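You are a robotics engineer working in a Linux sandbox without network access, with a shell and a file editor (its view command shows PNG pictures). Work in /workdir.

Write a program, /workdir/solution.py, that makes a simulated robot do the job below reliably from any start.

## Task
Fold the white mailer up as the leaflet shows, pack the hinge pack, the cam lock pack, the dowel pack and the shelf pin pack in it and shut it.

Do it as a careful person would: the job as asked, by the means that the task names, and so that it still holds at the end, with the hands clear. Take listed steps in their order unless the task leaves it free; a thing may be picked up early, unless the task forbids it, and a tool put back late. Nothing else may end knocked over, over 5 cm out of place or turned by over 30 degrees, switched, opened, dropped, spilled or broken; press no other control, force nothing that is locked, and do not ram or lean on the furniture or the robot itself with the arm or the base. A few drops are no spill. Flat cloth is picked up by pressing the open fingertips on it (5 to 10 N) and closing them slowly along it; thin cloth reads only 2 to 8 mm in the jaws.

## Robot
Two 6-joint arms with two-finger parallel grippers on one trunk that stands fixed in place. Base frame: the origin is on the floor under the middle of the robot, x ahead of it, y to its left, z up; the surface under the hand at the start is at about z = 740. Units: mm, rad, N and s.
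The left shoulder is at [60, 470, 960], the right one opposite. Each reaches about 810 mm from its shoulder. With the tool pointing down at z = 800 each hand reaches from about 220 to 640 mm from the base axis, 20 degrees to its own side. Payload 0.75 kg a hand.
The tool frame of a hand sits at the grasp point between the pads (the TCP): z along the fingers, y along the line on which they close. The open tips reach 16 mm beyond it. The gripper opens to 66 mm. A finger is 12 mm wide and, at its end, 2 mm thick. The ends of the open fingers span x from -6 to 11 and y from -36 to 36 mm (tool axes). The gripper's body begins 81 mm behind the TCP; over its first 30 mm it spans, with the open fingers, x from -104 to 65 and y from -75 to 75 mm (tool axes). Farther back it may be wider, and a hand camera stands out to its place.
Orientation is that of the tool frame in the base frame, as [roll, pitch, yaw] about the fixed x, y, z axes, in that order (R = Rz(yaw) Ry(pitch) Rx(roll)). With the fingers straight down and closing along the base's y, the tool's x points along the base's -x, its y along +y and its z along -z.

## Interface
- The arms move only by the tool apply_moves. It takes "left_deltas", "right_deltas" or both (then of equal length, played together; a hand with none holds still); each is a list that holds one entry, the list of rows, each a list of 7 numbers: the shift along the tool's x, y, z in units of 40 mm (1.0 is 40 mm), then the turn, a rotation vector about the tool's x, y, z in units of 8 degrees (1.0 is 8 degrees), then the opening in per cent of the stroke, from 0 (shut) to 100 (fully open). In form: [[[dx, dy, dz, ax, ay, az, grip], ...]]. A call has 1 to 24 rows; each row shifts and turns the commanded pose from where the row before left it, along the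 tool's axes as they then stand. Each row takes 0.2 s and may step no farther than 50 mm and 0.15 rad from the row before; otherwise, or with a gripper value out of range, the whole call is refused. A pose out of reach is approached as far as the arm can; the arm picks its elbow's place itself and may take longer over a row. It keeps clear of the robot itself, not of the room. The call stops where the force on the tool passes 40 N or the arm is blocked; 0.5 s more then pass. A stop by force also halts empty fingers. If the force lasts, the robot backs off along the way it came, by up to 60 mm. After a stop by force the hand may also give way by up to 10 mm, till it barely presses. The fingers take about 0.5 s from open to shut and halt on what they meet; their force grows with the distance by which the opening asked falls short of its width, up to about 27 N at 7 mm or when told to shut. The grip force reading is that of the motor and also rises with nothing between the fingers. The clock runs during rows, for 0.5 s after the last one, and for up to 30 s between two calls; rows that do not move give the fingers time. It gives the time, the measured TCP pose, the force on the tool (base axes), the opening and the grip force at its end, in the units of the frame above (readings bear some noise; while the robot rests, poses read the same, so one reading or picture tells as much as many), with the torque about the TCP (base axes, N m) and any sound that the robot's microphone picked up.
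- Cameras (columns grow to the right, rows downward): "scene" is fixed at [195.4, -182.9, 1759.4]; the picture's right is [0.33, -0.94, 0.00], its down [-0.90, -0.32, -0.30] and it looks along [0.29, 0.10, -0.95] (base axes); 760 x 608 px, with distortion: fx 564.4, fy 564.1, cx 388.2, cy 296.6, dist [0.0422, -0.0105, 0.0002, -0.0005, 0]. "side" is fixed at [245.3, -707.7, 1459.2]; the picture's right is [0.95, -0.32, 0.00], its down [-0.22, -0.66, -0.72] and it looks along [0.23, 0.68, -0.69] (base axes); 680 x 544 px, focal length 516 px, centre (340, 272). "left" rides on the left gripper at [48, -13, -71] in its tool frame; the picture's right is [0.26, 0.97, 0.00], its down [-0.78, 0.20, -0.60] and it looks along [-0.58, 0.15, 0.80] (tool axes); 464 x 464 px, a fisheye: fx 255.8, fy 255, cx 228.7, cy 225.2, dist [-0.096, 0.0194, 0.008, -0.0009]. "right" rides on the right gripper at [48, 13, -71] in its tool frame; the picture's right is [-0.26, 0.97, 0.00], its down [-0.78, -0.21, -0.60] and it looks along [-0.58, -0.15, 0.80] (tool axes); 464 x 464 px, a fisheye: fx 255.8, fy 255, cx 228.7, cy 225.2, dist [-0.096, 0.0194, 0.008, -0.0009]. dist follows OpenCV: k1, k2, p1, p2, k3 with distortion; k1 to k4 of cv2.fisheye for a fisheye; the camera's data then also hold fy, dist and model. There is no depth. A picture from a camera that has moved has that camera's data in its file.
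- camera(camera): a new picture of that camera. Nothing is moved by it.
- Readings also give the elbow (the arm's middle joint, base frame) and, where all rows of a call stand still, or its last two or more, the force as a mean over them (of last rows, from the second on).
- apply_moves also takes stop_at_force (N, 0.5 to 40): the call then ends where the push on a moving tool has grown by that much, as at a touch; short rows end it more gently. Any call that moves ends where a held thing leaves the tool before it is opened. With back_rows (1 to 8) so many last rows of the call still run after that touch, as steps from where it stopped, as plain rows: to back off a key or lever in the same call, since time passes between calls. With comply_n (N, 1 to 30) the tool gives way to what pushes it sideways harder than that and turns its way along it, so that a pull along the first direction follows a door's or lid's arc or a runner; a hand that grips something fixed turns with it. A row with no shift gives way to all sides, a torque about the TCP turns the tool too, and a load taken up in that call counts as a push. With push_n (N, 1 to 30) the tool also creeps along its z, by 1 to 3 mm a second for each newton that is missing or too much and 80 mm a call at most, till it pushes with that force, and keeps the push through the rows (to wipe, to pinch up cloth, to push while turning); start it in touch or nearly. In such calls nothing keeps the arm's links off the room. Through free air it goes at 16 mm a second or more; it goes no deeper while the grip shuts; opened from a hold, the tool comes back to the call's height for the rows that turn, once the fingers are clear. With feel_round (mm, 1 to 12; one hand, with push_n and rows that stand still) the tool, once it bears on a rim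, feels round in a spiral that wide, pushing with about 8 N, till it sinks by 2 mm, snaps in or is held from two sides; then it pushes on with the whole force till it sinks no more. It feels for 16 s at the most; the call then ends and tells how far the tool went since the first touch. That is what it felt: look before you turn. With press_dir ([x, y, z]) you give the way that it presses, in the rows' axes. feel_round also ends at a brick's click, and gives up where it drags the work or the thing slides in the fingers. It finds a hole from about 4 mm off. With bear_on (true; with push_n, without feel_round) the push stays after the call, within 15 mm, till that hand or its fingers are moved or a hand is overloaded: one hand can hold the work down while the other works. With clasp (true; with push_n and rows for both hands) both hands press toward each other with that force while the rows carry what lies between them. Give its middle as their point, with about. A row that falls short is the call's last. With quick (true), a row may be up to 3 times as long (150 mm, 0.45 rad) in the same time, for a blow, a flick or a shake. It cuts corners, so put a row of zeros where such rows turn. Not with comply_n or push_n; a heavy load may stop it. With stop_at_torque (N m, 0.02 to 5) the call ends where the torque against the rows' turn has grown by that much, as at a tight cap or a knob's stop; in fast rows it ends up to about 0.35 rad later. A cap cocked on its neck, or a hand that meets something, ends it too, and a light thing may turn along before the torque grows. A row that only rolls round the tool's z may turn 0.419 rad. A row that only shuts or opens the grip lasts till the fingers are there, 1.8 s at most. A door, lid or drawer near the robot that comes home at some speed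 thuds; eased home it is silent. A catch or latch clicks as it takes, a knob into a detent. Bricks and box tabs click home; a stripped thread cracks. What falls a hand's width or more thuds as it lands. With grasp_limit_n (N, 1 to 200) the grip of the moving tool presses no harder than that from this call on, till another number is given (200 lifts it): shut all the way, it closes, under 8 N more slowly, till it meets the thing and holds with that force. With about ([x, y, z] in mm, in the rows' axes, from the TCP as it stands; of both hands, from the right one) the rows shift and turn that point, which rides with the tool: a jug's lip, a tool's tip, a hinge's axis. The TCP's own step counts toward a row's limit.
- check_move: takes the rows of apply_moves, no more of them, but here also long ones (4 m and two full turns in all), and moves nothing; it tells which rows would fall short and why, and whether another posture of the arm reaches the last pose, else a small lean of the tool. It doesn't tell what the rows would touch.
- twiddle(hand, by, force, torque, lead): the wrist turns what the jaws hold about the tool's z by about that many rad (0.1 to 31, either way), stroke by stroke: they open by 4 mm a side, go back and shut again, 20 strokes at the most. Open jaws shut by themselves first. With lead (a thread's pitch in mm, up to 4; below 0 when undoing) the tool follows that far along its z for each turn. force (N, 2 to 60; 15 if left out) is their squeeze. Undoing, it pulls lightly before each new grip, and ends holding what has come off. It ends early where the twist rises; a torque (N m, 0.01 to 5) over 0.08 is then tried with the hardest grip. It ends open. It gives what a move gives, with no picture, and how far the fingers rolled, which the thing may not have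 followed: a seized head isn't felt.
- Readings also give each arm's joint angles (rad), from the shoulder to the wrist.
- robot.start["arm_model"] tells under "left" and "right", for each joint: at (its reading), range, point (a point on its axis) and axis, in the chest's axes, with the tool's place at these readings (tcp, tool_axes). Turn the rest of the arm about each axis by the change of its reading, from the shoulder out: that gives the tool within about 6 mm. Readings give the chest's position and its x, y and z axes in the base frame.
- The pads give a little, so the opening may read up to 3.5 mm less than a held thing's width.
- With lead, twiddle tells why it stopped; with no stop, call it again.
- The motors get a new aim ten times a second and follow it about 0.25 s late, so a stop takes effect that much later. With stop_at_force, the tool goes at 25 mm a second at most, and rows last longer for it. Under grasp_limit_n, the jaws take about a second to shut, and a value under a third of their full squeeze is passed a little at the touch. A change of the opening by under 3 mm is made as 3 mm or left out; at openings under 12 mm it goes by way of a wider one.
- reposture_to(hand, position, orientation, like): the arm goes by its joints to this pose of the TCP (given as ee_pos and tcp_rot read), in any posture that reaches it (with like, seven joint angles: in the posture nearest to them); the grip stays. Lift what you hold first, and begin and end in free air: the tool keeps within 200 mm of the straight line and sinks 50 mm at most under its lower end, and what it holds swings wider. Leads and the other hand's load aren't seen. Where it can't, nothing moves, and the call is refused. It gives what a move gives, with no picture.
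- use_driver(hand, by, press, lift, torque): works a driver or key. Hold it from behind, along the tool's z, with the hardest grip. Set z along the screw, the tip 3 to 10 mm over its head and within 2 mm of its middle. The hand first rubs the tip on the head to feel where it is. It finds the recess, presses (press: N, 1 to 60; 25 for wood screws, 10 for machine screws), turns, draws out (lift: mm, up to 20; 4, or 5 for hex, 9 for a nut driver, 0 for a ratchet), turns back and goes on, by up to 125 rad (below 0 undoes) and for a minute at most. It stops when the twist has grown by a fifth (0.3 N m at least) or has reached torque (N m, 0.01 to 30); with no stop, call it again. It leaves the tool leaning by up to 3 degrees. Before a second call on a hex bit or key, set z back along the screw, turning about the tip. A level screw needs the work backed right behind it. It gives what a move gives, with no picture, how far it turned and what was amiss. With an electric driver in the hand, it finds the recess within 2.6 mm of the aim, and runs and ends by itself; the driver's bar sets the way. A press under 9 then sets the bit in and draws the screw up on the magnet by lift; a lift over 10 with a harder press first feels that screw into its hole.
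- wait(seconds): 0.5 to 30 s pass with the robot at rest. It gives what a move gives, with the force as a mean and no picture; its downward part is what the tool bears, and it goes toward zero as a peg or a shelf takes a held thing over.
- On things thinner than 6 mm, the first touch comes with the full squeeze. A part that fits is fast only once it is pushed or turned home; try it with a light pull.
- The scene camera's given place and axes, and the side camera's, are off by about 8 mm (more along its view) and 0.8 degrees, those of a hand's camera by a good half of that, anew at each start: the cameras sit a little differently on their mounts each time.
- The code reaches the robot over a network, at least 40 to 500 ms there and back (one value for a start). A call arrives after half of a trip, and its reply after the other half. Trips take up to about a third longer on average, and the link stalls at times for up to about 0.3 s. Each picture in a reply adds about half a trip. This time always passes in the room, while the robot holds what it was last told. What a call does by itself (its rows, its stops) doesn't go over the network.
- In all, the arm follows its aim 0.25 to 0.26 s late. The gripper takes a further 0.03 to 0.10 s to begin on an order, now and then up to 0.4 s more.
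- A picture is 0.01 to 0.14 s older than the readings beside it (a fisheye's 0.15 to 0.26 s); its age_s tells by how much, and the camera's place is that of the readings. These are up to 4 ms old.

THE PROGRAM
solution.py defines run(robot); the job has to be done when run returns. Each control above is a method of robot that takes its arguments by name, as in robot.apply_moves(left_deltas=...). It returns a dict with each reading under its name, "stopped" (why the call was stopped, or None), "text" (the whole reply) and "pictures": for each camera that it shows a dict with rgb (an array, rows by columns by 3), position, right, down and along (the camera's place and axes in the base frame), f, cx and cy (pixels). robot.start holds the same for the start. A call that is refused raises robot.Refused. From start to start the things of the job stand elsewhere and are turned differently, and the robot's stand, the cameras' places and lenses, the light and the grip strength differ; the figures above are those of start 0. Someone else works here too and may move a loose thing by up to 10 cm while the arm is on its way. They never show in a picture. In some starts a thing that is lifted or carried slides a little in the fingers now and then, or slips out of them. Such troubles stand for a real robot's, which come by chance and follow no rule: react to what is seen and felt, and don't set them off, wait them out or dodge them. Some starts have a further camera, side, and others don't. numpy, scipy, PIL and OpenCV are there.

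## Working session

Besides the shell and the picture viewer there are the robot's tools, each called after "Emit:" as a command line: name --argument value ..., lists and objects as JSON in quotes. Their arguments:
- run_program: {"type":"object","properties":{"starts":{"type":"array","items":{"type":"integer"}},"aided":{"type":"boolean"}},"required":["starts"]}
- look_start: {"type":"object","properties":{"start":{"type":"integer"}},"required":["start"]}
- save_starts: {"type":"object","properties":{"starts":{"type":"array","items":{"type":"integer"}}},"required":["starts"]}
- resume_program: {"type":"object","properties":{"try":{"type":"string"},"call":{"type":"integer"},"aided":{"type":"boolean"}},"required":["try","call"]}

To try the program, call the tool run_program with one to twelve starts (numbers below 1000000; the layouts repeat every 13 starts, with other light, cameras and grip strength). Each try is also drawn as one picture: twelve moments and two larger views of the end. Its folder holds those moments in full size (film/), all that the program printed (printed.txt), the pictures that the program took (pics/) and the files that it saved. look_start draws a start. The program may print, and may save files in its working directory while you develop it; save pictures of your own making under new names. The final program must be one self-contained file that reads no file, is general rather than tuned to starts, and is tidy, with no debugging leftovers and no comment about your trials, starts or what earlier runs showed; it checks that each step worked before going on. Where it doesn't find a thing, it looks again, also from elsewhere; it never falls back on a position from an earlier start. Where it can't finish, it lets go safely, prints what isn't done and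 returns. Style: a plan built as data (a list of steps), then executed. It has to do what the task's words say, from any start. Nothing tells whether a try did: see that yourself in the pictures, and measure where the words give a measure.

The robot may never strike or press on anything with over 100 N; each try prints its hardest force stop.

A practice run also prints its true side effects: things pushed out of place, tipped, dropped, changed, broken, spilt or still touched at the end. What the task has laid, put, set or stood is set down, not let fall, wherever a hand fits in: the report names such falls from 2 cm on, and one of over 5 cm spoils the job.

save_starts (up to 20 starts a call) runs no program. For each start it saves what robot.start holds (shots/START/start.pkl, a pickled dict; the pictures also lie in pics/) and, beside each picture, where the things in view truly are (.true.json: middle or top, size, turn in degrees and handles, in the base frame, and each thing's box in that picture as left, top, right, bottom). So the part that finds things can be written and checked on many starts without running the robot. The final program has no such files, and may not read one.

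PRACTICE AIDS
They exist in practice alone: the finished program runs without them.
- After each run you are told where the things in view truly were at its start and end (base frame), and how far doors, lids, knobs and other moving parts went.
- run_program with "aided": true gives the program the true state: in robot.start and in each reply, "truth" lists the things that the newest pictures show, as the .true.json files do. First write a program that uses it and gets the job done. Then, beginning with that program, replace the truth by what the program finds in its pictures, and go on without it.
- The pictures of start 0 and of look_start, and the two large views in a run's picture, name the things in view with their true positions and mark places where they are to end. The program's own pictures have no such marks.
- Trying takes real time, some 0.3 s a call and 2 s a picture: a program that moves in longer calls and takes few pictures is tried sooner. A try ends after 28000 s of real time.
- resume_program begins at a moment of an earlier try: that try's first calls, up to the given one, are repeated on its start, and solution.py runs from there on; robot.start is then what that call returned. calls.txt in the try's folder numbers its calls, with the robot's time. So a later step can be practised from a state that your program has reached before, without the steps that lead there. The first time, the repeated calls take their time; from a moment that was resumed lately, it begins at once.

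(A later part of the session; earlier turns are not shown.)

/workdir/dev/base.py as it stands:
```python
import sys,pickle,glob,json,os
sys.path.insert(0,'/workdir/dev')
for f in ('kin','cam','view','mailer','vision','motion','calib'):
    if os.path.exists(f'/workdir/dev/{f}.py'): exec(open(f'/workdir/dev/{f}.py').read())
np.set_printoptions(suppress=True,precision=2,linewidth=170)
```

```bash
cd /workdir && ls dev tmp runs && wc -l dev/*.py && cat dev/steps.py
```

```text
dev:
base.py
build.py
calib.py
cam.py
devrt.py
dry.py
exp1.py
exp2.py
exp3.py
exp4.py
exp5.py
exp6.py
exp7.py
exp8.py
fit0.py
kin.py
mailer.py
mot0.py
motion.py
show.py
steps.py
view.py
vision.py

runs:
002_start4
003_start4
003_start9
004_start4
005_start4
006_start4
007_start4
008_start4
009_start4
010_start4
011_start4
012_start4
013_start4

tmp:
a.png
b.png
blank.png
cal4.pkl
cal9.pkl
d1.py
hand.py
kp.py
lay.py
leaf.png
s.png
sag.py
sag2.py
t1.py
t2.py
t3.py
t4.py
t5.py
    5 dev/base.py
   10 dev/build.py
  112 dev/calib.py
   50 dev/cam.py
   69 dev/devrt.py
   58 dev/dry.py
   21 dev/exp1.py
   18 dev/exp2.py
   19 dev/exp3.py
   23 dev/exp4.py
   24 dev/exp5.py
   22 dev/exp6.py
   27 dev/exp7.py
   10 dev/exp8.py
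   60 dev/fit0.py
  101 dev/kin.py
   88 dev/mailer.py
   31 dev/mot0.py
  168 dev/motion.py
    7 dev/show.py
  206 dev/steps.py
   11 dev/view.py
  132 dev/vision.py
 1272 total
# ---------------------------------------------------------------- folding
OTHER = {'left': 'right', 'right': 'left'}
CHISEL = np.array([(x, y, 0) for x in (-5.0, 5.0) for y in (0.0, 2.0)])
OUT, BACK = np.array([1.0, 0, 0]), np.array([0, 1.0, 0])


def leaning(degrees, toward):
    """The direction from the finger ends to the wrist, so far from upright."""
    a = np.radians(degrees)
    return np.cos(a) * UP + np.sin(a) * unit(toward)


class Side:
    """The mailer as one hand sees it: x outward on that hand's side, y toward the lid, z above the table."""

    def __init__(self, mailer, hand):
        self.hand, self.origin = hand, np.array([mailer.x, mailer.y, TABLE])
        self.axes = rz(mailer.yaw) @ np.diag([SIDE[hand], 1.0, 1.0])

    def way(self, point, wrist, camera, grip=0.0, finger=None, pace=30.0, push=(0, 0, 0), low=False):
        """Brings the finger ends, or the pad of the finger on one side, to a point (low: their lowest corner)."""
        R = aimed(-self.axes @ np.asarray(wrist, float), self.axes @ np.asarray(camera, float))
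        p = self.origin + self.axes @ np.asarray(point, float)
        signs = (1, -1) if finger is None else (np.sign(R[:, 1] @ self.axes @ np.asarray(finger, float)),)
        if finger is not None:
            p = p - R[:, 1] * signs[0] * grip / 2
        if low:
            p = p - UP * min(np.min(CHISEL * [1, s, 1] @ R[2]) for s in signs)
        return Way(p, R, grip, pace, self.axes @ np.asarray(push, float))


def backed(way, distance, pace=30.0):
    """The same pose, drawn back along the fingers."""
    return Way(way.p - distance * way.R[:, 2], way.R, way.grip, pace)


def lifted(way, height, pace=30.0):
    return Way(way.p + height * UP, way.R, way.grip, pace)


class Job:
    def __init__(self, body, mailer):
        self.body, self.mailer = body, mailer

    def side(self, hand):
        return Side(self.mailer, hand)

    def go(self, tag='', **ways):
        done = self.body.move(**ways)
        trace(self, tag, list(ways))
        return done

    def ready(self, hand):
        return self.side(hand).way((250, -30, 150), leaning(15, OUT), (0.3, -1, 0), pace=40)

    def here(self, hand):
        arm = self.body.arms[hand]
        return arm.tip(arm.aim)

    def hold(self, hand, point, lean, camera=-BACK, force=15.0, toward=OUT):
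        """Pins the card to the table with the shut fingers."""
        on = self.side(hand).way((*point, CARD), leaning(lean, toward), camera, pace=5, low=True)
        self.go('hold', **{hand: [backed(on, 120, 40), backed(on, 10), on, on._replace(push=-UP * force / 2), on._replace(push=-UP * force)]})

    def let_go(self, hand):
        on = self.here(hand)
        self.go('let go', **{hand: [on, backed(on, 10, 10), backed(on, 120), self.ready(hand)]})


def slide_blank(job, goal):
    """Drags the flat blank along the table under the fingers of both hands."""
    start, ways = job.mailer, {}
    count = int(max(np.hypot(goal.x - start.x, goal.y - start.y), 150 * abs(goal.yaw - start.yaw)) / 8) + 1
    poses = [Mailer(*((1 - u) * np.array([start.x, start.y, start.yaw]) + u * np.array([goal.x, goal.y, goal.yaw])))
             for u in np.linspace(0, 1, count + 1)]
    for hand in HANDS:
        R = aimed((0.1, 0.3 * SIDE[hand], -1), (-1, 0, 0))
        path = [Way(pose.at((110 * SIDE[hand], 15, CARD / 2 + 1)), R, 0.0, 20.0, -5 * UP) for pose in poses]
        ways[hand] = [lifted(path[0], 100, 40), lifted(path[0], 10), lifted(path[0], 0, 5), *path, path[-1], path[-1]]
    job.go('over', **{hand: path[:2] for hand, path in ways.items()})
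    job.go('slide', **{hand: path[2:] for hand, path in ways.items()})
    job.go('off', **{hand: [lifted(path[-1], 0), lifted(path[-1], 10, 10), lifted(path[-1], 100), parked(hand)] for hand, path in ways.items()})
    job.mailer = goal


def catch_edge(job, hand, edge, length, outward, wrist, camera, angle=36.0):
    """Lifts a flat panel by the friction of a pad on its cut edge, so far that it keeps a gap beneath it."""
    side, outward = job.side(hand), np.asarray(outward, float)
    edge = np.array([*edge, 0.0])

    def pad(point, **more):
        return side.way(point, wrist, camera, 66.0, outward, low=True, **more)

    beside = pad(edge + 5 * outward, pace=4, push=-UP)
    job.go('beside', **{hand: [lifted(beside, 90, 40), lifted(beside, 10)]})
    job.body.settle(hand, within=1.5, tries=2)
    job.go('touch', **{hand: [beside, pad(edge, pace=2, push=-outward - UP), pad(edge, push=-4 * outward - 3 * UP)]})
    arc = [edge + length * ((np.cos(a) - 1) * outward + np.sin(a) * UP) for a in np.radians(np.linspace(0, angle, 10)[1:])]
    job.go('catch', **{hand: [pad(point, push=-4 * outward) for point in arc]})
    job.go('ease', **{hand: [pad(point, push=-2 * outward) for point in arc[6:2:-2]] + [pad(edge + 12 * outward + 12 * UP, pace=10)]})


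def swing(crease, length, outward, wrist, angles, depth=(9.0, 18.0)):
    """Where the end of a pad goes to push a panel round its crease: on its edge at first, then on its face."""
    points = []
    for a in np.radians(angles):
        along, behind = np.cos(a) * outward + np.sin(a) * UP, np.sin(a) * outward - np.cos(a) * UP
        below = np.interp(a, (0.7, 1.4), depth)
        end = length * along - below * (wrist if wrist @ behind < 0 else along)
        points.append(np.array([*crease, CARD / 2]) + end + behind * CARD / 2)
    return points


def raise_front(job, hand='left'):
    job.hold(OTHER[hand], (55, 15), 35)
    side, wrist = job.side(hand), unit((0.15, -0.14, 1))
    catch_edge(job, hand, (78, -115), 58.4, -BACK, wrist, OUT)
    points = swing((78, -56.6), 58.4, -BACK, unit((0, -0.14, 1)), np.arange(12, 151, 7.0))
    ways = [side.way(point, wrist, OUT, 66.0, -BACK, pace=10) for point in [points[0] - 6 * BACK] + points]
    job.go('front over', **{hand: ways})
    job.go('front back', **{hand: ways[-1:6:-2] + [lifted(ways[7], 60), job.ready(hand)]})
    job.let_go(OTHER[hand])
    job.mailer = job.mailer.folded({'front': 75})


def raise_back(job, hand='left'):
    job.hold(OTHER[hand], (40, 25), 35, force=20)
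    side = job.side(hand)
    catch_edge(job, hand, (137, 180), 49.5, OUT, leaning(8, OUT), -BACK)
    job.go('clear', **{hand: [lifted(job.here(hand), 30), side.way((170, 170, 50), leaning(58, OUT), -BACK, 66.0, -UP)]})
    job.let_go(OTHER[hand])
    job.hold(OTHER[hand], (82, -28), 45)

    def fork(x, d, angle, lean, roll, grip=66.0, pace=8, behind=CARD / 2):
        a, wrist = np.radians(angle), leaning(lean, OUT)
        point = (x, 56.6 + d * np.cos(a) + behind * np.sin(a), CARD / 2 + d * np.sin(a) - behind * np.cos(a))
        across = rexp(np.radians(roll) * wrist) @ leaning(lean - 90, OUT)
        return side.way(point, wrist, np.cross(wrist, across), grip, -across, pace)

    job.go('under', **{hand: [fork(148, 115, 0, 58, 0, behind=-8, pace=20), fork(140, 115, 0, 58, 0, behind=-3), fork(125, 113, 0, 58, 0, behind=-4),
                              fork(100, 110, 0, 58, 0, behind=-5)]})
    ways = [fork(*row) for row in ((98, 108, 10, 58, 0), (92, 100, 20, 58, 8), (80, 92, 32, 58, 18), (75, 82, 45, 58, 30), (72, 74, 60, 58, 45, 60),
                                   (72, 68, 75, 55, 60, 55), (72, 66, 90, 55, 75, 50), (72, 66, 110, 55, 88, 50), (72, 66, 125, 55, 98, 48), (72, 66, 140, 55, 105, 46))]
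    for part in (ways[:2], ways[2:5], ways[5:7], ways[7:]):
        job.go('back up', **{hand: part})
    job.go('back ease', **{hand: [way._replace(pace=14) for way in ways[-2:3:-1]] + [backed(ways[4], 90, 20)]})
    job.go('away', **{hand: [job.ready(hand)]})
    job.let_go(OTHER[hand])
    job.mailer = job.mailer.folded({'back': 70})


def turn_ear(job, hand, wall):
    side, end = job.side(hand), 1.0 if wall == 'back' else -1.0
    name = 'right %s ear' % wall
    ways = []
    for angle in (-35, -10, 15, 35, 55, 75, 95, 115, 135, 152):
        lean = job.mailer.folds[wall]
        point = Mailer(0, 0, 0, {wall: lean, name: angle}).at((95 + 38, end * (56.6 + 27), -CARD / 2 - 4), name) - TABLE * UP
        ways.append(side.way(point, leaning(np.interp(angle, (30, 120), (38, 25)), (1, -0.15, 0)), -BACK, pace=9))
    job.go('ear in', **{hand: [backed(ways[0], 90, 40), ways[0]._replace(pace=20), *ways[1:]]})
    job.go('ear back', **{hand: [way._replace(pace=16) for way in ways[-2:3:-1]] + [backed(ways[4], 70)]})
    job.mailer = job.mailer.folded({'%s %s ear' % (hand, wall): 75})


def turn_ears(job, hand):
    job.hold(OTHER[hand], (28, -5), 20)
    for wall in ('front', 'back'):
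        turn_ear(job, hand, wall)
    job.go('away', **{hand: [job.ready(hand)]})
    job.let_go(OTHER[hand])


def flap_point(outer, apex, along, behind=CARD / 2):
    """A point on the outer face of the inner wall, this far from its crease."""
    shape = Mailer(0, 0, 0, {'right outer': outer, 'right top': apex / 2, 'right inner': apex / 2})
    return shape.at((164.4 + along, 0, -behind), 'right inner') - TABLE * UP


def curl_side(job, hand):
    side, wrist = job.side(hand), leaning(8, OUT)
    catch_edge(job, hand, (221, 0), 60, OUT, wrist, -BACK, 48.0)
    points = swing((161, 0), 60, OUT, wrist, np.arange(16, 90, 8.0))
    points += [flap_point(*row) for row in ((0, 100, 38), (10, 110, 36), (25, 112, 35), (40, 112, 35), (55, 112, 35), (70, 110, 35), (84, 108, 35))]
    leans = np.interp(np.arange(len(points)), (0, 9, len(points)), (8, 20, 30))
    ways = [side.way(point, leaning(lean, OUT), -BACK, 66.0, OUT, pace=8) for point, lean in zip([points[0] + 6 * OUT] + points, [8, *leans])]
    for part in (ways[:11], ways[11:14], ways[14:]):
        job.go('curl', **{hand: part})
    job.go('curl back', **{hand: [side.way(flap_point(*row), leaning(30, OUT), -BACK, 66.0, OUT, pace=14) for row in ((60, 85, 35), (36, 55, 35))]
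                           + [side.way((190, 0, 130), leaning(30, OUT), -BACK, 66.0, OUT)]})


def roll_side(job, hand):
    side = job.side(hand)

    def fork(x, z, lean, grip, pace=8):
        return side.way((x, 0, z), leaning(lean, OUT), -BACK, grip, OUT, pace)

    job.go('fork', **{hand: [fork(230, 120, 45, 40, 30), fork(205, 28, 45, 40, 30)]})
    for part in ([fork(150, 28, 45, 40)], [fork(120, 34, 45, 40), fork(101, 36, 45, 40)], [fork(100, 34, 25, 40), fork(100, 32, 10, 36)],
                 [fork(100, 24, 3, 28, 4), fork(100, 16, 0, 22, 4)], [fork(100, 13, 0, 16, 2), fork(100, 13, 0, 12, 2)]):
        job.go('roll', **{hand: part})
        look(job, hand)
    squeeze = fork(100, 13, 0, 10.5)
    job.go('squeeze', **{hand: [squeeze._replace(grip=0.0)] * 4})
    job.go('open', **{hand: [squeeze._replace(grip=26.0)] * 3})
    job.go('up', **{hand: [lifted(squeeze._replace(grip=26.0), 80, 15), job.ready(hand)]})
```

```bash
cd /workdir && cat dev/motion.py dev/dry.py tmp/d1.py
```

```text
# ---------------------------------------------------------------- moving
from collections import namedtuple

TIP = np.array([2.8, 0.0, 16.0])
DOWN = np.diag([-1.0, 1.0, -1.0])
UP = np.array([0, 0, 1.0])
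STIFFNESS = np.array([75.0, 250, 220, 25, 85, 15])
FRICTION = np.array([0.15, 0.95, 0.75, 0.04, 0.12, 0.06])
SOFTNESS = np.array([[0, 2.5, 2.6, 8, 14, 0], [3.5, 10.5, 7.7, 3.5, 2.5, 5.5]]).T / 1000
SOFTNESS_SPREAD = np.array([[1, 1, 1, 6, 8, 1], [1, 2.5, 2, 2, 1, 3]]).T / 1000

# A way point: the middle of the finger ends, the tool's axes, the opening in mm, mm per row to get there,
# and the force (N) with which the fingers push on what they touch there.
Way = namedtuple('Way', 'p R grip pace push', defaults=(None, 30.0, (0.0, 0.0, 0.0)))


class Unfinished(Exception):
    """The job cannot go on."""


class Arm:
    """One arm, with what has been learnt about the errors of its readings and the softness of its joints."""

    def __init__(self, hand, start):
        self.hand = hand
        tool, view = pose_of(start, hand), View(start['pictures'][hand])
        self.given_mount = tool[1].T @ (view.p - tool[0]), tool[1].T @ view.R
        self.errors = np.zeros(18)
        self.command = tool
        self.reading = self.aim = joints_of(start, hand)
        self.drag, self.trim, self.push = np.zeros(6), np.zeros(6), np.zeros(3)
        self.softness, self.rests = SOFTNESS.copy(), []
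        self.grip = 66.0

    def tool(self, q, errors=None):
        e = self.errors if errors is None else errors
        p, R = fk(self.hand, q + e[:6])
        lean, base = rexp(e[9:12]), shoulder(self.hand)
        return lean @ (p - base) + base + e[6:9], lean @ R

    def mount(self, errors=None):
        return nudged(self.given_mount, (self.errors if errors is None else errors)[12:])

    def camera(self, q, errors=None):
        (p, R), (m, M) = self.tool(q, errors), self.mount(errors)
        return p + R @ m, R @ M

    def tip(self, q=None):
        p, R = self.tool(self.reading if q is None else q)
        return Way(p + R @ TIP, R, self.grip)

    def joints(self, p, R):
        lean, base = rexp(self.errors[9:12]), shoulder(self.hand)
        return ik(self.hand, lean.T @ (p - R @ TIP - base - self.errors[6:9]) + base, lean.T @ R) - self.errors[:6]

    def room(self, p, R):
        """The smallest distance (rad) of any joint from its stop or of the wrist from lying straight."""
        q = self.joints(p, R)
        if np.linalg.norm(self.tip(q).p - p) > 0.5:
            return -1.0
        return min(np.min(q - Q_LOW), np.min(Q_HIGH - q), q[4] - 0.15)

    def learn_softness(self):
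        """From a rest in free air: how far each joint sags under load and lags behind its command."""
        self.rests.append((weight_torques(self.hand, self.reading), -self.drag, self.reading - ik(self.hand, *self.command)))
        load, lag, miss = np.transpose(self.rests, (1, 2, 0))
        for j in range(6):
            rows = np.vstack([np.column_stack([load[j], lag[j]]) / 0.002, np.diag(1 / SOFTNESS_SPREAD[j])])
            self.softness[j] = np.linalg.lstsq(rows, np.r_[miss[j] / 0.002, SOFTNESS[j] / SOFTNESS_SPREAD[j]], rcond=None)[0]

    def track(self, ways):
        """Joint angles, opening and push for each row along the way points."""
        rows, last = [], self.tip(self.aim)._replace(push=self.push)
        for way in ways:
            grip = last.grip if way.grip is None else way.grip
            turn = rlog(last.R.T @ way.R)
            count = int(np.ceil(max(np.linalg.norm(way.p - last.p), 300 * np.linalg.norm(turn), 1e-3) / way.pace))
            for u in np.arange(1, count + 1) / count:
                rows.append((self.joints(last.p + u * (way.p - last.p), last.R @ rexp(u * turn)), grip,
                             (1 - u) * np.asarray(last.push) + u * np.asarray(way.push)))
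            last = way._replace(grip=grip)
        return rows

    def row(self, q, grip, push):
        """The interface's row toward these joint angles, led by as much as weight, friction and push take away."""
        self.drag = np.clip(self.drag + (q - self.aim) / 0.0012, -1, 1)
        self.aim, self.grip, self.push = q, grip, push
        points, axes, p, R = chain(self.hand, q)
        torques = np.cross(axes, p + R @ TIP - points) @ push / 1000 + FRICTION * self.drag
        slack = np.maximum(self.softness[:, 1] - FRICTION / STIFFNESS, 0)
        lead = (torques / STIFFNESS + slack * np.clip(torques / FRICTION, -1, 1) + self.trim
                - self.softness[:, 0] * weight_torques(self.hand, q))
        p, R = fk(self.hand, np.clip(q + lead, Q_LOW, Q_HIGH))
        p0, R0 = self.command
        shift, turn = R0.T @ (p - p0), rlog(R0.T @ R)
        shift, turn = shift * min(1, 49 / (np.linalg.norm(shift) + 1e-9)), turn * min(1, 0.148 / (np.linalg.norm(turn) + 1e-9))
        self.command = p0 + R0 @ shift, R0 @ rexp(turn)
        return [float(v) for v in (*(shift / 40), *(np.degrees(turn) / 8), np.clip(grip / 0.66, 0, 100))]


class Body:
    """Both arms and the cameras."""

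    def __init__(self, robot):
        self.robot, self.reply = robot, robot.start
        self.arms = {hand: Arm(hand, robot.start) for hand in HANDS}
        self.fixed = {name: None for name in ('scene', 'side') if name in robot.start['pictures']}
        self.heard = ''

    def note(self, reply):
        self.reply = reply
        self.heard += ' '.join(line for line in reply['text'].splitlines() if 'sound' in line.lower() or 'heard' in line.lower())
        for hand, arm in self.arms.items():
            arm.reading = joints_of(reply, hand)

    def reposture(self, hand, q):
        """Goes by the joints, which also makes the commanded pose known."""
        arm = self.arms[hand]
        p, R = fk(hand, q)
        self.note(self.robot.reposture_to(hand=hand, position=p.tolist(), like=np.insert(q, 2, 0.0).tolist(),
                                          orientation=Rot.from_matrix(R).as_euler('xyz').tolist()))
        arm.command, arm.aim, arm.drag = (p, R), q, np.zeros(6)

    def play(self, tracks):
        count = max(len(track) for track in tracks.values())
        for first in range(0, count, 24):
            rows = {}
            for hand, track in tracks.items():
                rows[hand + '_deltas'] = [[self.arms[hand].row(*track[min(i, len(track) - 1)])
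                                           for i in range(first, min(first + 24, count))]]
            self.note(self.robot.apply_moves(**rows))
            if self.reply['stopped']:
                for hand in tracks:
                    arm = self.arms[hand]
                    arm.command, arm.aim, arm.drag, arm.push = pose_of(self.reply, hand), arm.reading, np.zeros(6), np.zeros(3)
                return False
        return True

    def move(self, **ways):
        return self.play({hand: self.arms[hand].track(path) for hand, path in ways.items()})

    def settle(self, *hands, within=1.0, tries=3):
        """Works free hands onto their aims."""
        for _ in range(tries):
            tracks = {}
            for hand in hands:
                arm = self.arms[hand]
                miss = arm.aim - arm.reading
                if np.linalg.norm(arm.tip().p - arm.tip(arm.aim).p) > within:
                    arm.trim = np.clip(arm.trim + 0.6 * miss * (np.abs(arm.drag) > 0.9), -0.02, 0.02)
                    tracks[hand] = [(arm.aim, arm.grip, arm.push)]
                    arm.drag = np.where(np.abs(miss) > 0.001, np.sign(miss), 0.0)
            if not tracks:
                return
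            self.play(tracks)

    def look(self, camera):
        picture = self.robot.camera(camera=camera)['pictures'][camera]
        if camera in self.arms:
            return View(picture, self.arms[camera].camera(self.arms[camera].reading))
        return View(picture, self.fixed[camera])


def aimed(toward, camera_side):
    """Tool axes with the fingers along one direction and the hand camera (tool x) toward another."""
    z = unit(toward)
    x = unit(np.asarray(camera_side, float) - z * np.dot(camera_side, z))
    return np.column_stack([x, np.cross(z, x), z])
exec(open('/workdir/dev/base.py').read())
for f in ('track','packs','steps'):
    if os.path.exists(f'/workdir/dev/{f}.py'): exec(open(f'/workdir/dev/{f}.py').read())
def _box(x,y,z,n=4): return np.stack(np.meshgrid(np.linspace(*x,n),np.linspace(*y,n+1),np.linspace(*z,3)),-1).reshape(-1,3)
BODY=np.vstack([_box((-30,30),(-77,77),(-105,-81),5),_box((-104,-55),(-23,23),(-130,-82)),_box((30,65),(-28,28),(-100,-60)),_box((-30,30),(-30,30),(-200,-105))])
def fingers(g):
    out=[]
    for z in np.linspace(16,-81,14):
        x0=np.interp(-z,(-16,53,81),(-2.3,-26,-28)); x1=np.interp(-z,(-16,39,52,81),(8,20,27,28)); y0=np.interp(-z,(-16,0,55),(0,0,7)); y1=np.interp(-z,(-16,39,81),(2,25,35))
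        out+=[(x,s*(g/2+y),z) for x in (x0,(x0+x1)/2,x1) for y in (y0,y1) for s in (1,-1)]
    return np.array(out)
def hand_points(arm,q,g):
    p,R=arm.tool(q); P,_,_,_=chain(arm.hand,q)
    return p+fingers(g)@R.T,p+BODY@R.T,np.linspace(P[3],P[2],8)
def panel_gap(M,pts):
    best=(1e9,None)
    for n,(par,_,_,c) in PANELS.items():
        if M.frame(n)[1][2,2]>0.999 and abs(M.frame(n)[0][2]-741.4)<0.5: continue
        p,R=M.frame(n); l=(pts-p)@R; poly=np.array(c,np.float32); near=np.abs(l[:,2])<40
        for u in l[near]:
            d=np.hypot(max(0,-cv2.pointPolygonTest(poly,(float(u[0]),float(u[1])),True)),u[2])
            if d<best[0]: best=(d,n)
    return best
class DryBody(Body):
    def __init__(s):
        S=pickle.load(open('/workdir/shots/4/start.pkl','rb')); s.arms={h:Arm(h,S) for h in HANDS}; s.log=[]; s.reply=S; s.fixed={}; s.heard=''
        for h,a in s.arms.items(): a.aim=a.reading=a.joints(*parked(h)[:2]); a.command=fk(h,a.aim)
    def play(s,tracks):
        n=max(map(len,tracks.values()))
        for i in range(n):
            step=0
            for h,t in tracks.items():
                a=s.arms[h]; q,g,pu=t[min(i,len(t)-1)]; step=max(step,np.abs(q-a.aim).max()); a.aim=a.reading=q; a.grip=g; a.push=pu
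            s.log.append(({h:(a.aim,a.grip) for h,a in s.arms.items()},step))
        return True
    def settle(s,*a,**k): pass
ROWS=[0]
_track=Arm.track
def track(self,ways):
    for w in ways:
        if self.room(w.p,w.R)<0: print('   UNREACHABLE',self.hand,w.p.round(),self.joints(w.p,w.R))
    return _track(self,ways)
Arm.track=track
def trace(job,tag,hands):
    b=job.body; room=tab=plat=hh=1e9; mg=(1e9,''); fg=(1e9,''); st=0; jr=0
    for state,step in b.log:
        pts={h:hand_points(b.arms[h],*state[h]) for h in HANDS}; st=max(st,step)
        for h in hands:
            q=state[h][0]; m=np.minimum(q-Q_LOW,Q_HIGH-q); m[4]=min(m[4],q[4])
            if m.min()<room: room,jr=m.min(),m.argmin()
            F,B,A=pts[h]; tab=min(tab,B[:,2].min()-740,A[:,2].min()-785); al=np.vstack([F,B])
            plat=min(plat,np.max([al[:,0]-180,al[:,2]-840],0).min(),np.max([A[:,0]-180,A[:,2]-840],0).min()-45)
            mg=min(mg,panel_gap(job.mailer,B)); fg=min(fg,panel_gap(job.mailer,F))
        L,R=(np.vstack(pts[h][:2]) for h in HANDS); hh=min(hh,np.linalg.norm(L[:,None]-R[None],axis=2).min())
    ROWS[0]+=len(b.log)
    print('%-12s %s rows %3d room %.2f(j%d) step %.2f table %3.0f plat %3.0f hands %3.0f body %s fingers %s'%(tag,'+'.join(h[0] for h in hands),len(b.log),room,jr,st,tab,plat,hh,
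          '%.0f %s'%mg if mg[0]<30 else '-','%.0f %s'%fg if fg[0]<12 else '-')); b.log=[]
def look(*a): pass
exec(open('/workdir/dev/dry.py').read())
job=Job(DryBody(),Mailer(339,-84,np.radians(-121)))
slide_blank(job,Mailer(345,0,-np.pi/2)); job.go('rdy',**{h:[job.ready(h)] for h in HANDS})
raise_front(job); raise_back(job); turn_ears(job,'left'); turn_ears(job,'right')
job.hold('right',(30,0),20); curl_side(job,'left'); roll_side(job,'left'); print(ROWS)
```

```bash
cd /workdir && cat dev/mailer.py dev/devrt.py dev/build.py dev/base.py dev/show.py
```

```text
# ---------------------------------------------------------------- the mailer
# Blank coordinates: origin in the middle of the bottom, x to the right, y toward the lid, z up
# from the card's middle plane. Only the right half is listed; the left one is its mirror image.

TABLE = 740.0
CARD = 2.8
HALF_OUTLINE = np.array([
    (0, -104.5), (5.5, -106), (9.3, -110), (10.5, -115), (95, -115), (95, -113.5), (122, -111),
    (147, -97.5), (147, -62), (144, -59.5), (147, -57.5), (157.5, -57.5), (157.5, -54), (221, -50.5),
    (221, 50.5), (157.5, 54), (157.5, 57.5), (147, 57.5), (144, 59.5), (147, 62), (147, 97.5),
    (122, 111), (97, 113.5), (97, 119), (108, 125), (122, 141), (137, 166), (137, 201), (88, 218.5),
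    (88, 225), (82.5, 225), (82.5, 255), (80, 266), (71, 274.5), (60, 277), (0, 277)], float)
SLOTS = [np.array([(88.7, y - 11.7), (88.7, y + 11.7), (93.3, y + 11.7), (93.3, y - 11.7), (88.7, y - 11.7)])
         for y in (-30, 30)]


def mirrored(half):
    return list(half) + [(-x, y) for x, y in half[::-1]]


def make_panels():
    """name: (parent, point on the crease, direction away from the crease, corners)."""
    panels = {
        'bottom': (None, (0, 0), (0, 1), mirrored([(98.2, -56.6), (98.2, 56.6)])),
        'front': ('bottom', (0, -56.6), (0, -1), mirrored([(95, -115), (95, -56.6)])),
        'back': ('bottom', (0, 56.6), (0, 1), mirrored([(95, 56.6), (95, 115.3)])),
        'lid': ('back', (0, 115.3), (0, 1), mirrored([(87.5, 115.3), (87.5, 225.5)])),
        'flap': ('lid', (0, 225.5), (0, 1), mirrored([(82.5, 225.5), (82.5, 255), (80, 266), (71, 274.5), (60, 277)])),
    }
    for side, s in (('left', -1), ('right', 1)):
        for name, parent, x, corners in (
                ('front ear', 'front', 95, [(95, -113.5), (122, -111), (147, -97.5), (147, -62), (144, -59.5), (95, -58.5)]),
                ('back ear', 'back', 95, [(95, 58.5), (144, 59.5), (147, 62), (147, 97.5), (122, 111), (95, 113.5)]),
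                ('outer', 'bottom', 98.2, [(98.2, -57.5), (157.5, -57.5), (157.5, 57.5), (98.2, 57.5)]),
                ('top', side + ' outer', 157.5, [(157.5, -54), (164.4, -53.6), (164.4, 53.6), (157.5, 54)]),
                ('inner', side + ' top', 164.4, [(164.4, -53.6), (221, -50.5), (221, 50.5), (164.4, 53.6)]),
                ('wing', 'lid', 87.5, [(87.5, 117), (97, 119), (108, 125), (122, 141), (137, 166), (137, 201), (87.5, 218.5)])):
            panels[side + ' ' + name] = (parent, (s * x, 0), (s, 0), [(s * u, v) for u, v in corners[::s]])
    return panels


PANELS = make_panels()


class Mailer:
    """Where the mailer lies and how far each crease is folded (degrees)."""

    def __init__(self, x, y, yaw, folds=None):
        self.x, self.y, self.yaw = x, y, yaw
        self.folds = dict.fromkeys(PANELS, 0.0)
        self.folds.update(folds or {})

    def folded(self, folds):
        return Mailer(self.x, self.y, self.yaw, {**self.folds, **folds})

    def frame(self, panel='bottom'):
        """Shift and turn that take blank coordinates on that panel to the room."""
        parent, (u, v), (du, dv), _ = PANELS[panel]
        if parent is None:
            return np.array([self.x, self.y, TABLE + CARD / 2]), rz(self.yaw)
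        p, R = self.frame(parent)
        turn = rexp(np.radians(self.folds[panel]) * np.array([dv, -du, 0.0]))
        crease = np.array([u, v, 0.0])
        return p + R @ (crease - turn @ crease), R @ turn

    def at(self, point, panel='bottom'):
        p, R = self.frame(panel)
        return p + np.asarray(point, float) @ R.T

    def along(self, direction, panel='bottom'):
        return np.asarray(direction, float) @ self.frame(panel)[1].T


def outline_samples(step=5.0):
    """Points along the flat blank's cut edges, with their outward normals."""
    points, normals = [], []
    for line in [HALF_OUTLINE] + SLOTS:
        for a, b in zip(line[:-1], line[1:]):
            length = np.linalg.norm(b - a)
            if length < 5:
                continue
            t = (b - a) / length
            for u in np.linspace(0, length, max(1, int((length - 3) / step)) + 2)[1:-1]:
                for s in (1, -1):
                    points.append([s * (a[0] + t[0] * u), a[1] + t[1] * u, CARD / 2])
                    normals.append([s * t[1], -t[0], 0])
    return np.array(points), np.array(normals)

# development runtime (not part of the final program)
import pickle, base64, time, zlib
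np.set_printoptions(suppress=True,precision=1,linewidth=200)
class Spy:
    def __init__(s,robot,n=0): s.r=robot; s.n=n; s.start=robot.start; s.Refused=robot.Refused; s.pics=[]; s.truth={}; s.body=None; s.tag=''
    def __getattr__(s,k):
        f=getattr(s.r,k)
        def g(**a):
            r=f(**a); s.n+=1
            if r.get('truth') is not None: s.truth={t['name'].replace('white mailer ',''):t for t in r['truth']}
            if k=='camera' and s.body is not None:
                c=a['camera']; b=s.body
                s.pics.append(dict(n=s.n,tag=s.tag,cam=c,pic=r['pictures'][c],truth=s.truth,pose=b.arms[c].camera(b.arms[c].reading) if c in HANDS else b.fixed[c],
                    tips={h:tuple(b.arms[h].tip()) for h in HANDS},open={h:b.reply[h+'_opening'] for h in HANDS}))
            elif k!='camera' and k!='check_move':
                known=('time','left','right','chest','stops so far')
                extra=[l for l in r['text'].splitlines() if not l.startswith(known)]
                if extra: print('   [%d]'%s.n,extra)
            return r
        return g
def ckpt(spy,name,**st):
    b=st['body']; r,rep=b.robot,b.reply; b.robot=None; b.reply={k:v for k,v in rep.items() if k not in('pictures','truth')}
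    enc={k:v for k,v in st.items()}
    pickle.dump(dict(n=spy.n,state=flat(enc)),open('ck_%s.pkl'%name,'wb')); b.robot,b.reply=r,rep
    print('CKPT',name,spy.n)
def flat(o):
    if isinstance(o,Way): return ('@Way',[flat(v) for v in o])
    if isinstance(o,dict): return {k:flat(v) for k,v in o.items()}
    if isinstance(o,list): return [flat(v) for v in o]
    if type(o).__name__ in('Body','Arm','Mailer','Job','Pack'): return ('@'+type(o).__name__,flat(o.__dict__))
    return o
def unflat(o):
    if isinstance(o,tuple) and len(o)==2 and isinstance(o[0],str) and o[0][0]=='@':
        C=globals()[o[0][1:]]
        if C is Way: return Way(*[unflat(v) for v in o[1]])
        x=C.__new__(C); x.__dict__.update(unflat(o[1])); return x
    if isinstance(o,dict): return {k:unflat(v) for k,v in o.items()}
    if isinstance(o,list): return [unflat(v) for v in o]
    return o
def begin(robot):
    if RESUME:
        c=pickle.loads(zlib.decompress(base64.b64decode(RESUME))); spy=Spy(robot,c['n']); st=unflat(c['state']); st['body'].robot=spy
    else:
        spy=Spy(robot); st=dict(body=Body(spy))
    spy.body=st["body"]; SPY[0]=spy; return spy,st
def finish(spy): pickle.dump(spy.pics,open('pics.pkl','wb'))
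def tr(spy,*names):
    T=spy.truth; m=T.get('white mailer')
    return (('M%s %s t%s '%(m['centre'],m['yaw'],m['tilt'])) if m else '')+' '.join('%s=%.0f'%(''.join(w[0] for w in k.split()) if k not in('lid',) else k,t['now']) for k,t in sorted(T.items()) if 'now' in t and (abs(t['now'])>0.6))
def rep(spy,b,M,tag,hands=HANDS):
    p,R=M.frame(); s=''
    for h in hands:
        a=b.arms[h]; t=a.tip().p
        s+=' | %s %s e%s F%s o%.0f'%(h[0],R.T@(t-p)+[0,0,CARD/2],R.T@(t-a.tip(a.aim).p),R.T@np.array(b.reply[h+'_ft_force']),b.reply[h+'_opening'])
    print('%d %s%s  %s'%(spy.n,tag,s,tr(spy)))
def snap(spy,b,tag,*cams):
    spy.tag=tag
    return [b.look(c) for c in cams if c in HANDS or c in b.fixed]
SPY=[None]
def trace(job,tag,hands): rep(SPY[0],job.body,job.mailer,tag,hands)
def look(job,*cams): return snap(SPY[0],job.body,'',*cams)
def true_pose(job):
    m=SPY[0].truth.get('white mailer')
    if m:
        M=job.mailer; T=Mailer(m['centre'][0],m['centre'][1],np.radians(m['yaw']),M.folds)
        if np.hypot(T.x-M.x,T.y-M.y)>1.2 or abs(T.yaw-M.yaw)>0.012: job.mailer=T
def overview(job,tag):
    job.body.move(**{h:[parked(h)] for h in HANDS}); snap(SPY[0],job.body,tag,'side','scene'); true_pose(job); print(tag,tr(SPY[0]))
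    job.body.move(**{h:[job.ready(h)] for h in HANDS})
import sys,pickle,base64,zlib,glob
# usage: build.py exp.py [run ckpt]
D='/workdir/dev/'
mods=['kin','cam','mailer','vision','motion','calib']+[m for m in('track','packs','steps') if glob.glob(D+m+'.py')]+['devrt']
res=None
if len(sys.argv)>2:
    f=glob.glob(f'/workdir/runs/{sys.argv[2]}*/ck_{sys.argv[3]}.pkl'); assert len(f)==1,f
    raw=open(f[0],'rb').read(); res=base64.b64encode(zlib.compress(raw)).decode(); print('resume',f[0].split('/')[-2],'call',pickle.loads(raw)['n'])
src=''.join(open(D+m+'.py').read()+'\n' for m in mods)+f'RESUME={res!r}\n'+open(D+sys.argv[1]).read()
compile(src,'s','exec'); open('/workdir/solution.py','w').write(src)
import sys,pickle,glob,json,os
sys.path.insert(0,'/workdir/dev')
for f in ('kin','cam','view','mailer','vision','motion','calib'):
    if os.path.exists(f'/workdir/dev/{f}.py'): exec(open(f'/workdir/dev/{f}.py').read())
np.set_printoptions(suppress=True,precision=2,linewidth=170)
# usage: show.py run [first last] [w] -> tmp/s.png
import sys,glob,pickle
sys.path.insert(0,'/workdir/dev'); from view import *
P=pickle.load(open(glob.glob(f'/workdir/runs/{sys.argv[1]}*/pics.pkl')[0],'rb'))
a=int(sys.argv[2]) if len(sys.argv)>2 else 0; b=int(sys.argv[3]) if len(sys.argv)>3 else 10**6
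P=[p for p in P if a<=p['n']<=b]; w=int(sys.argv[4]) if len(sys.argv)>4 else 400
sheet([p['pic']['rgb'] for p in P],min(len(P),max(1,1600//w)),'/workdir/tmp/s.png',w,['%d %s %s'%(p['n'],p['tag'],p['cam']) for p in P]); print(len(P))
```

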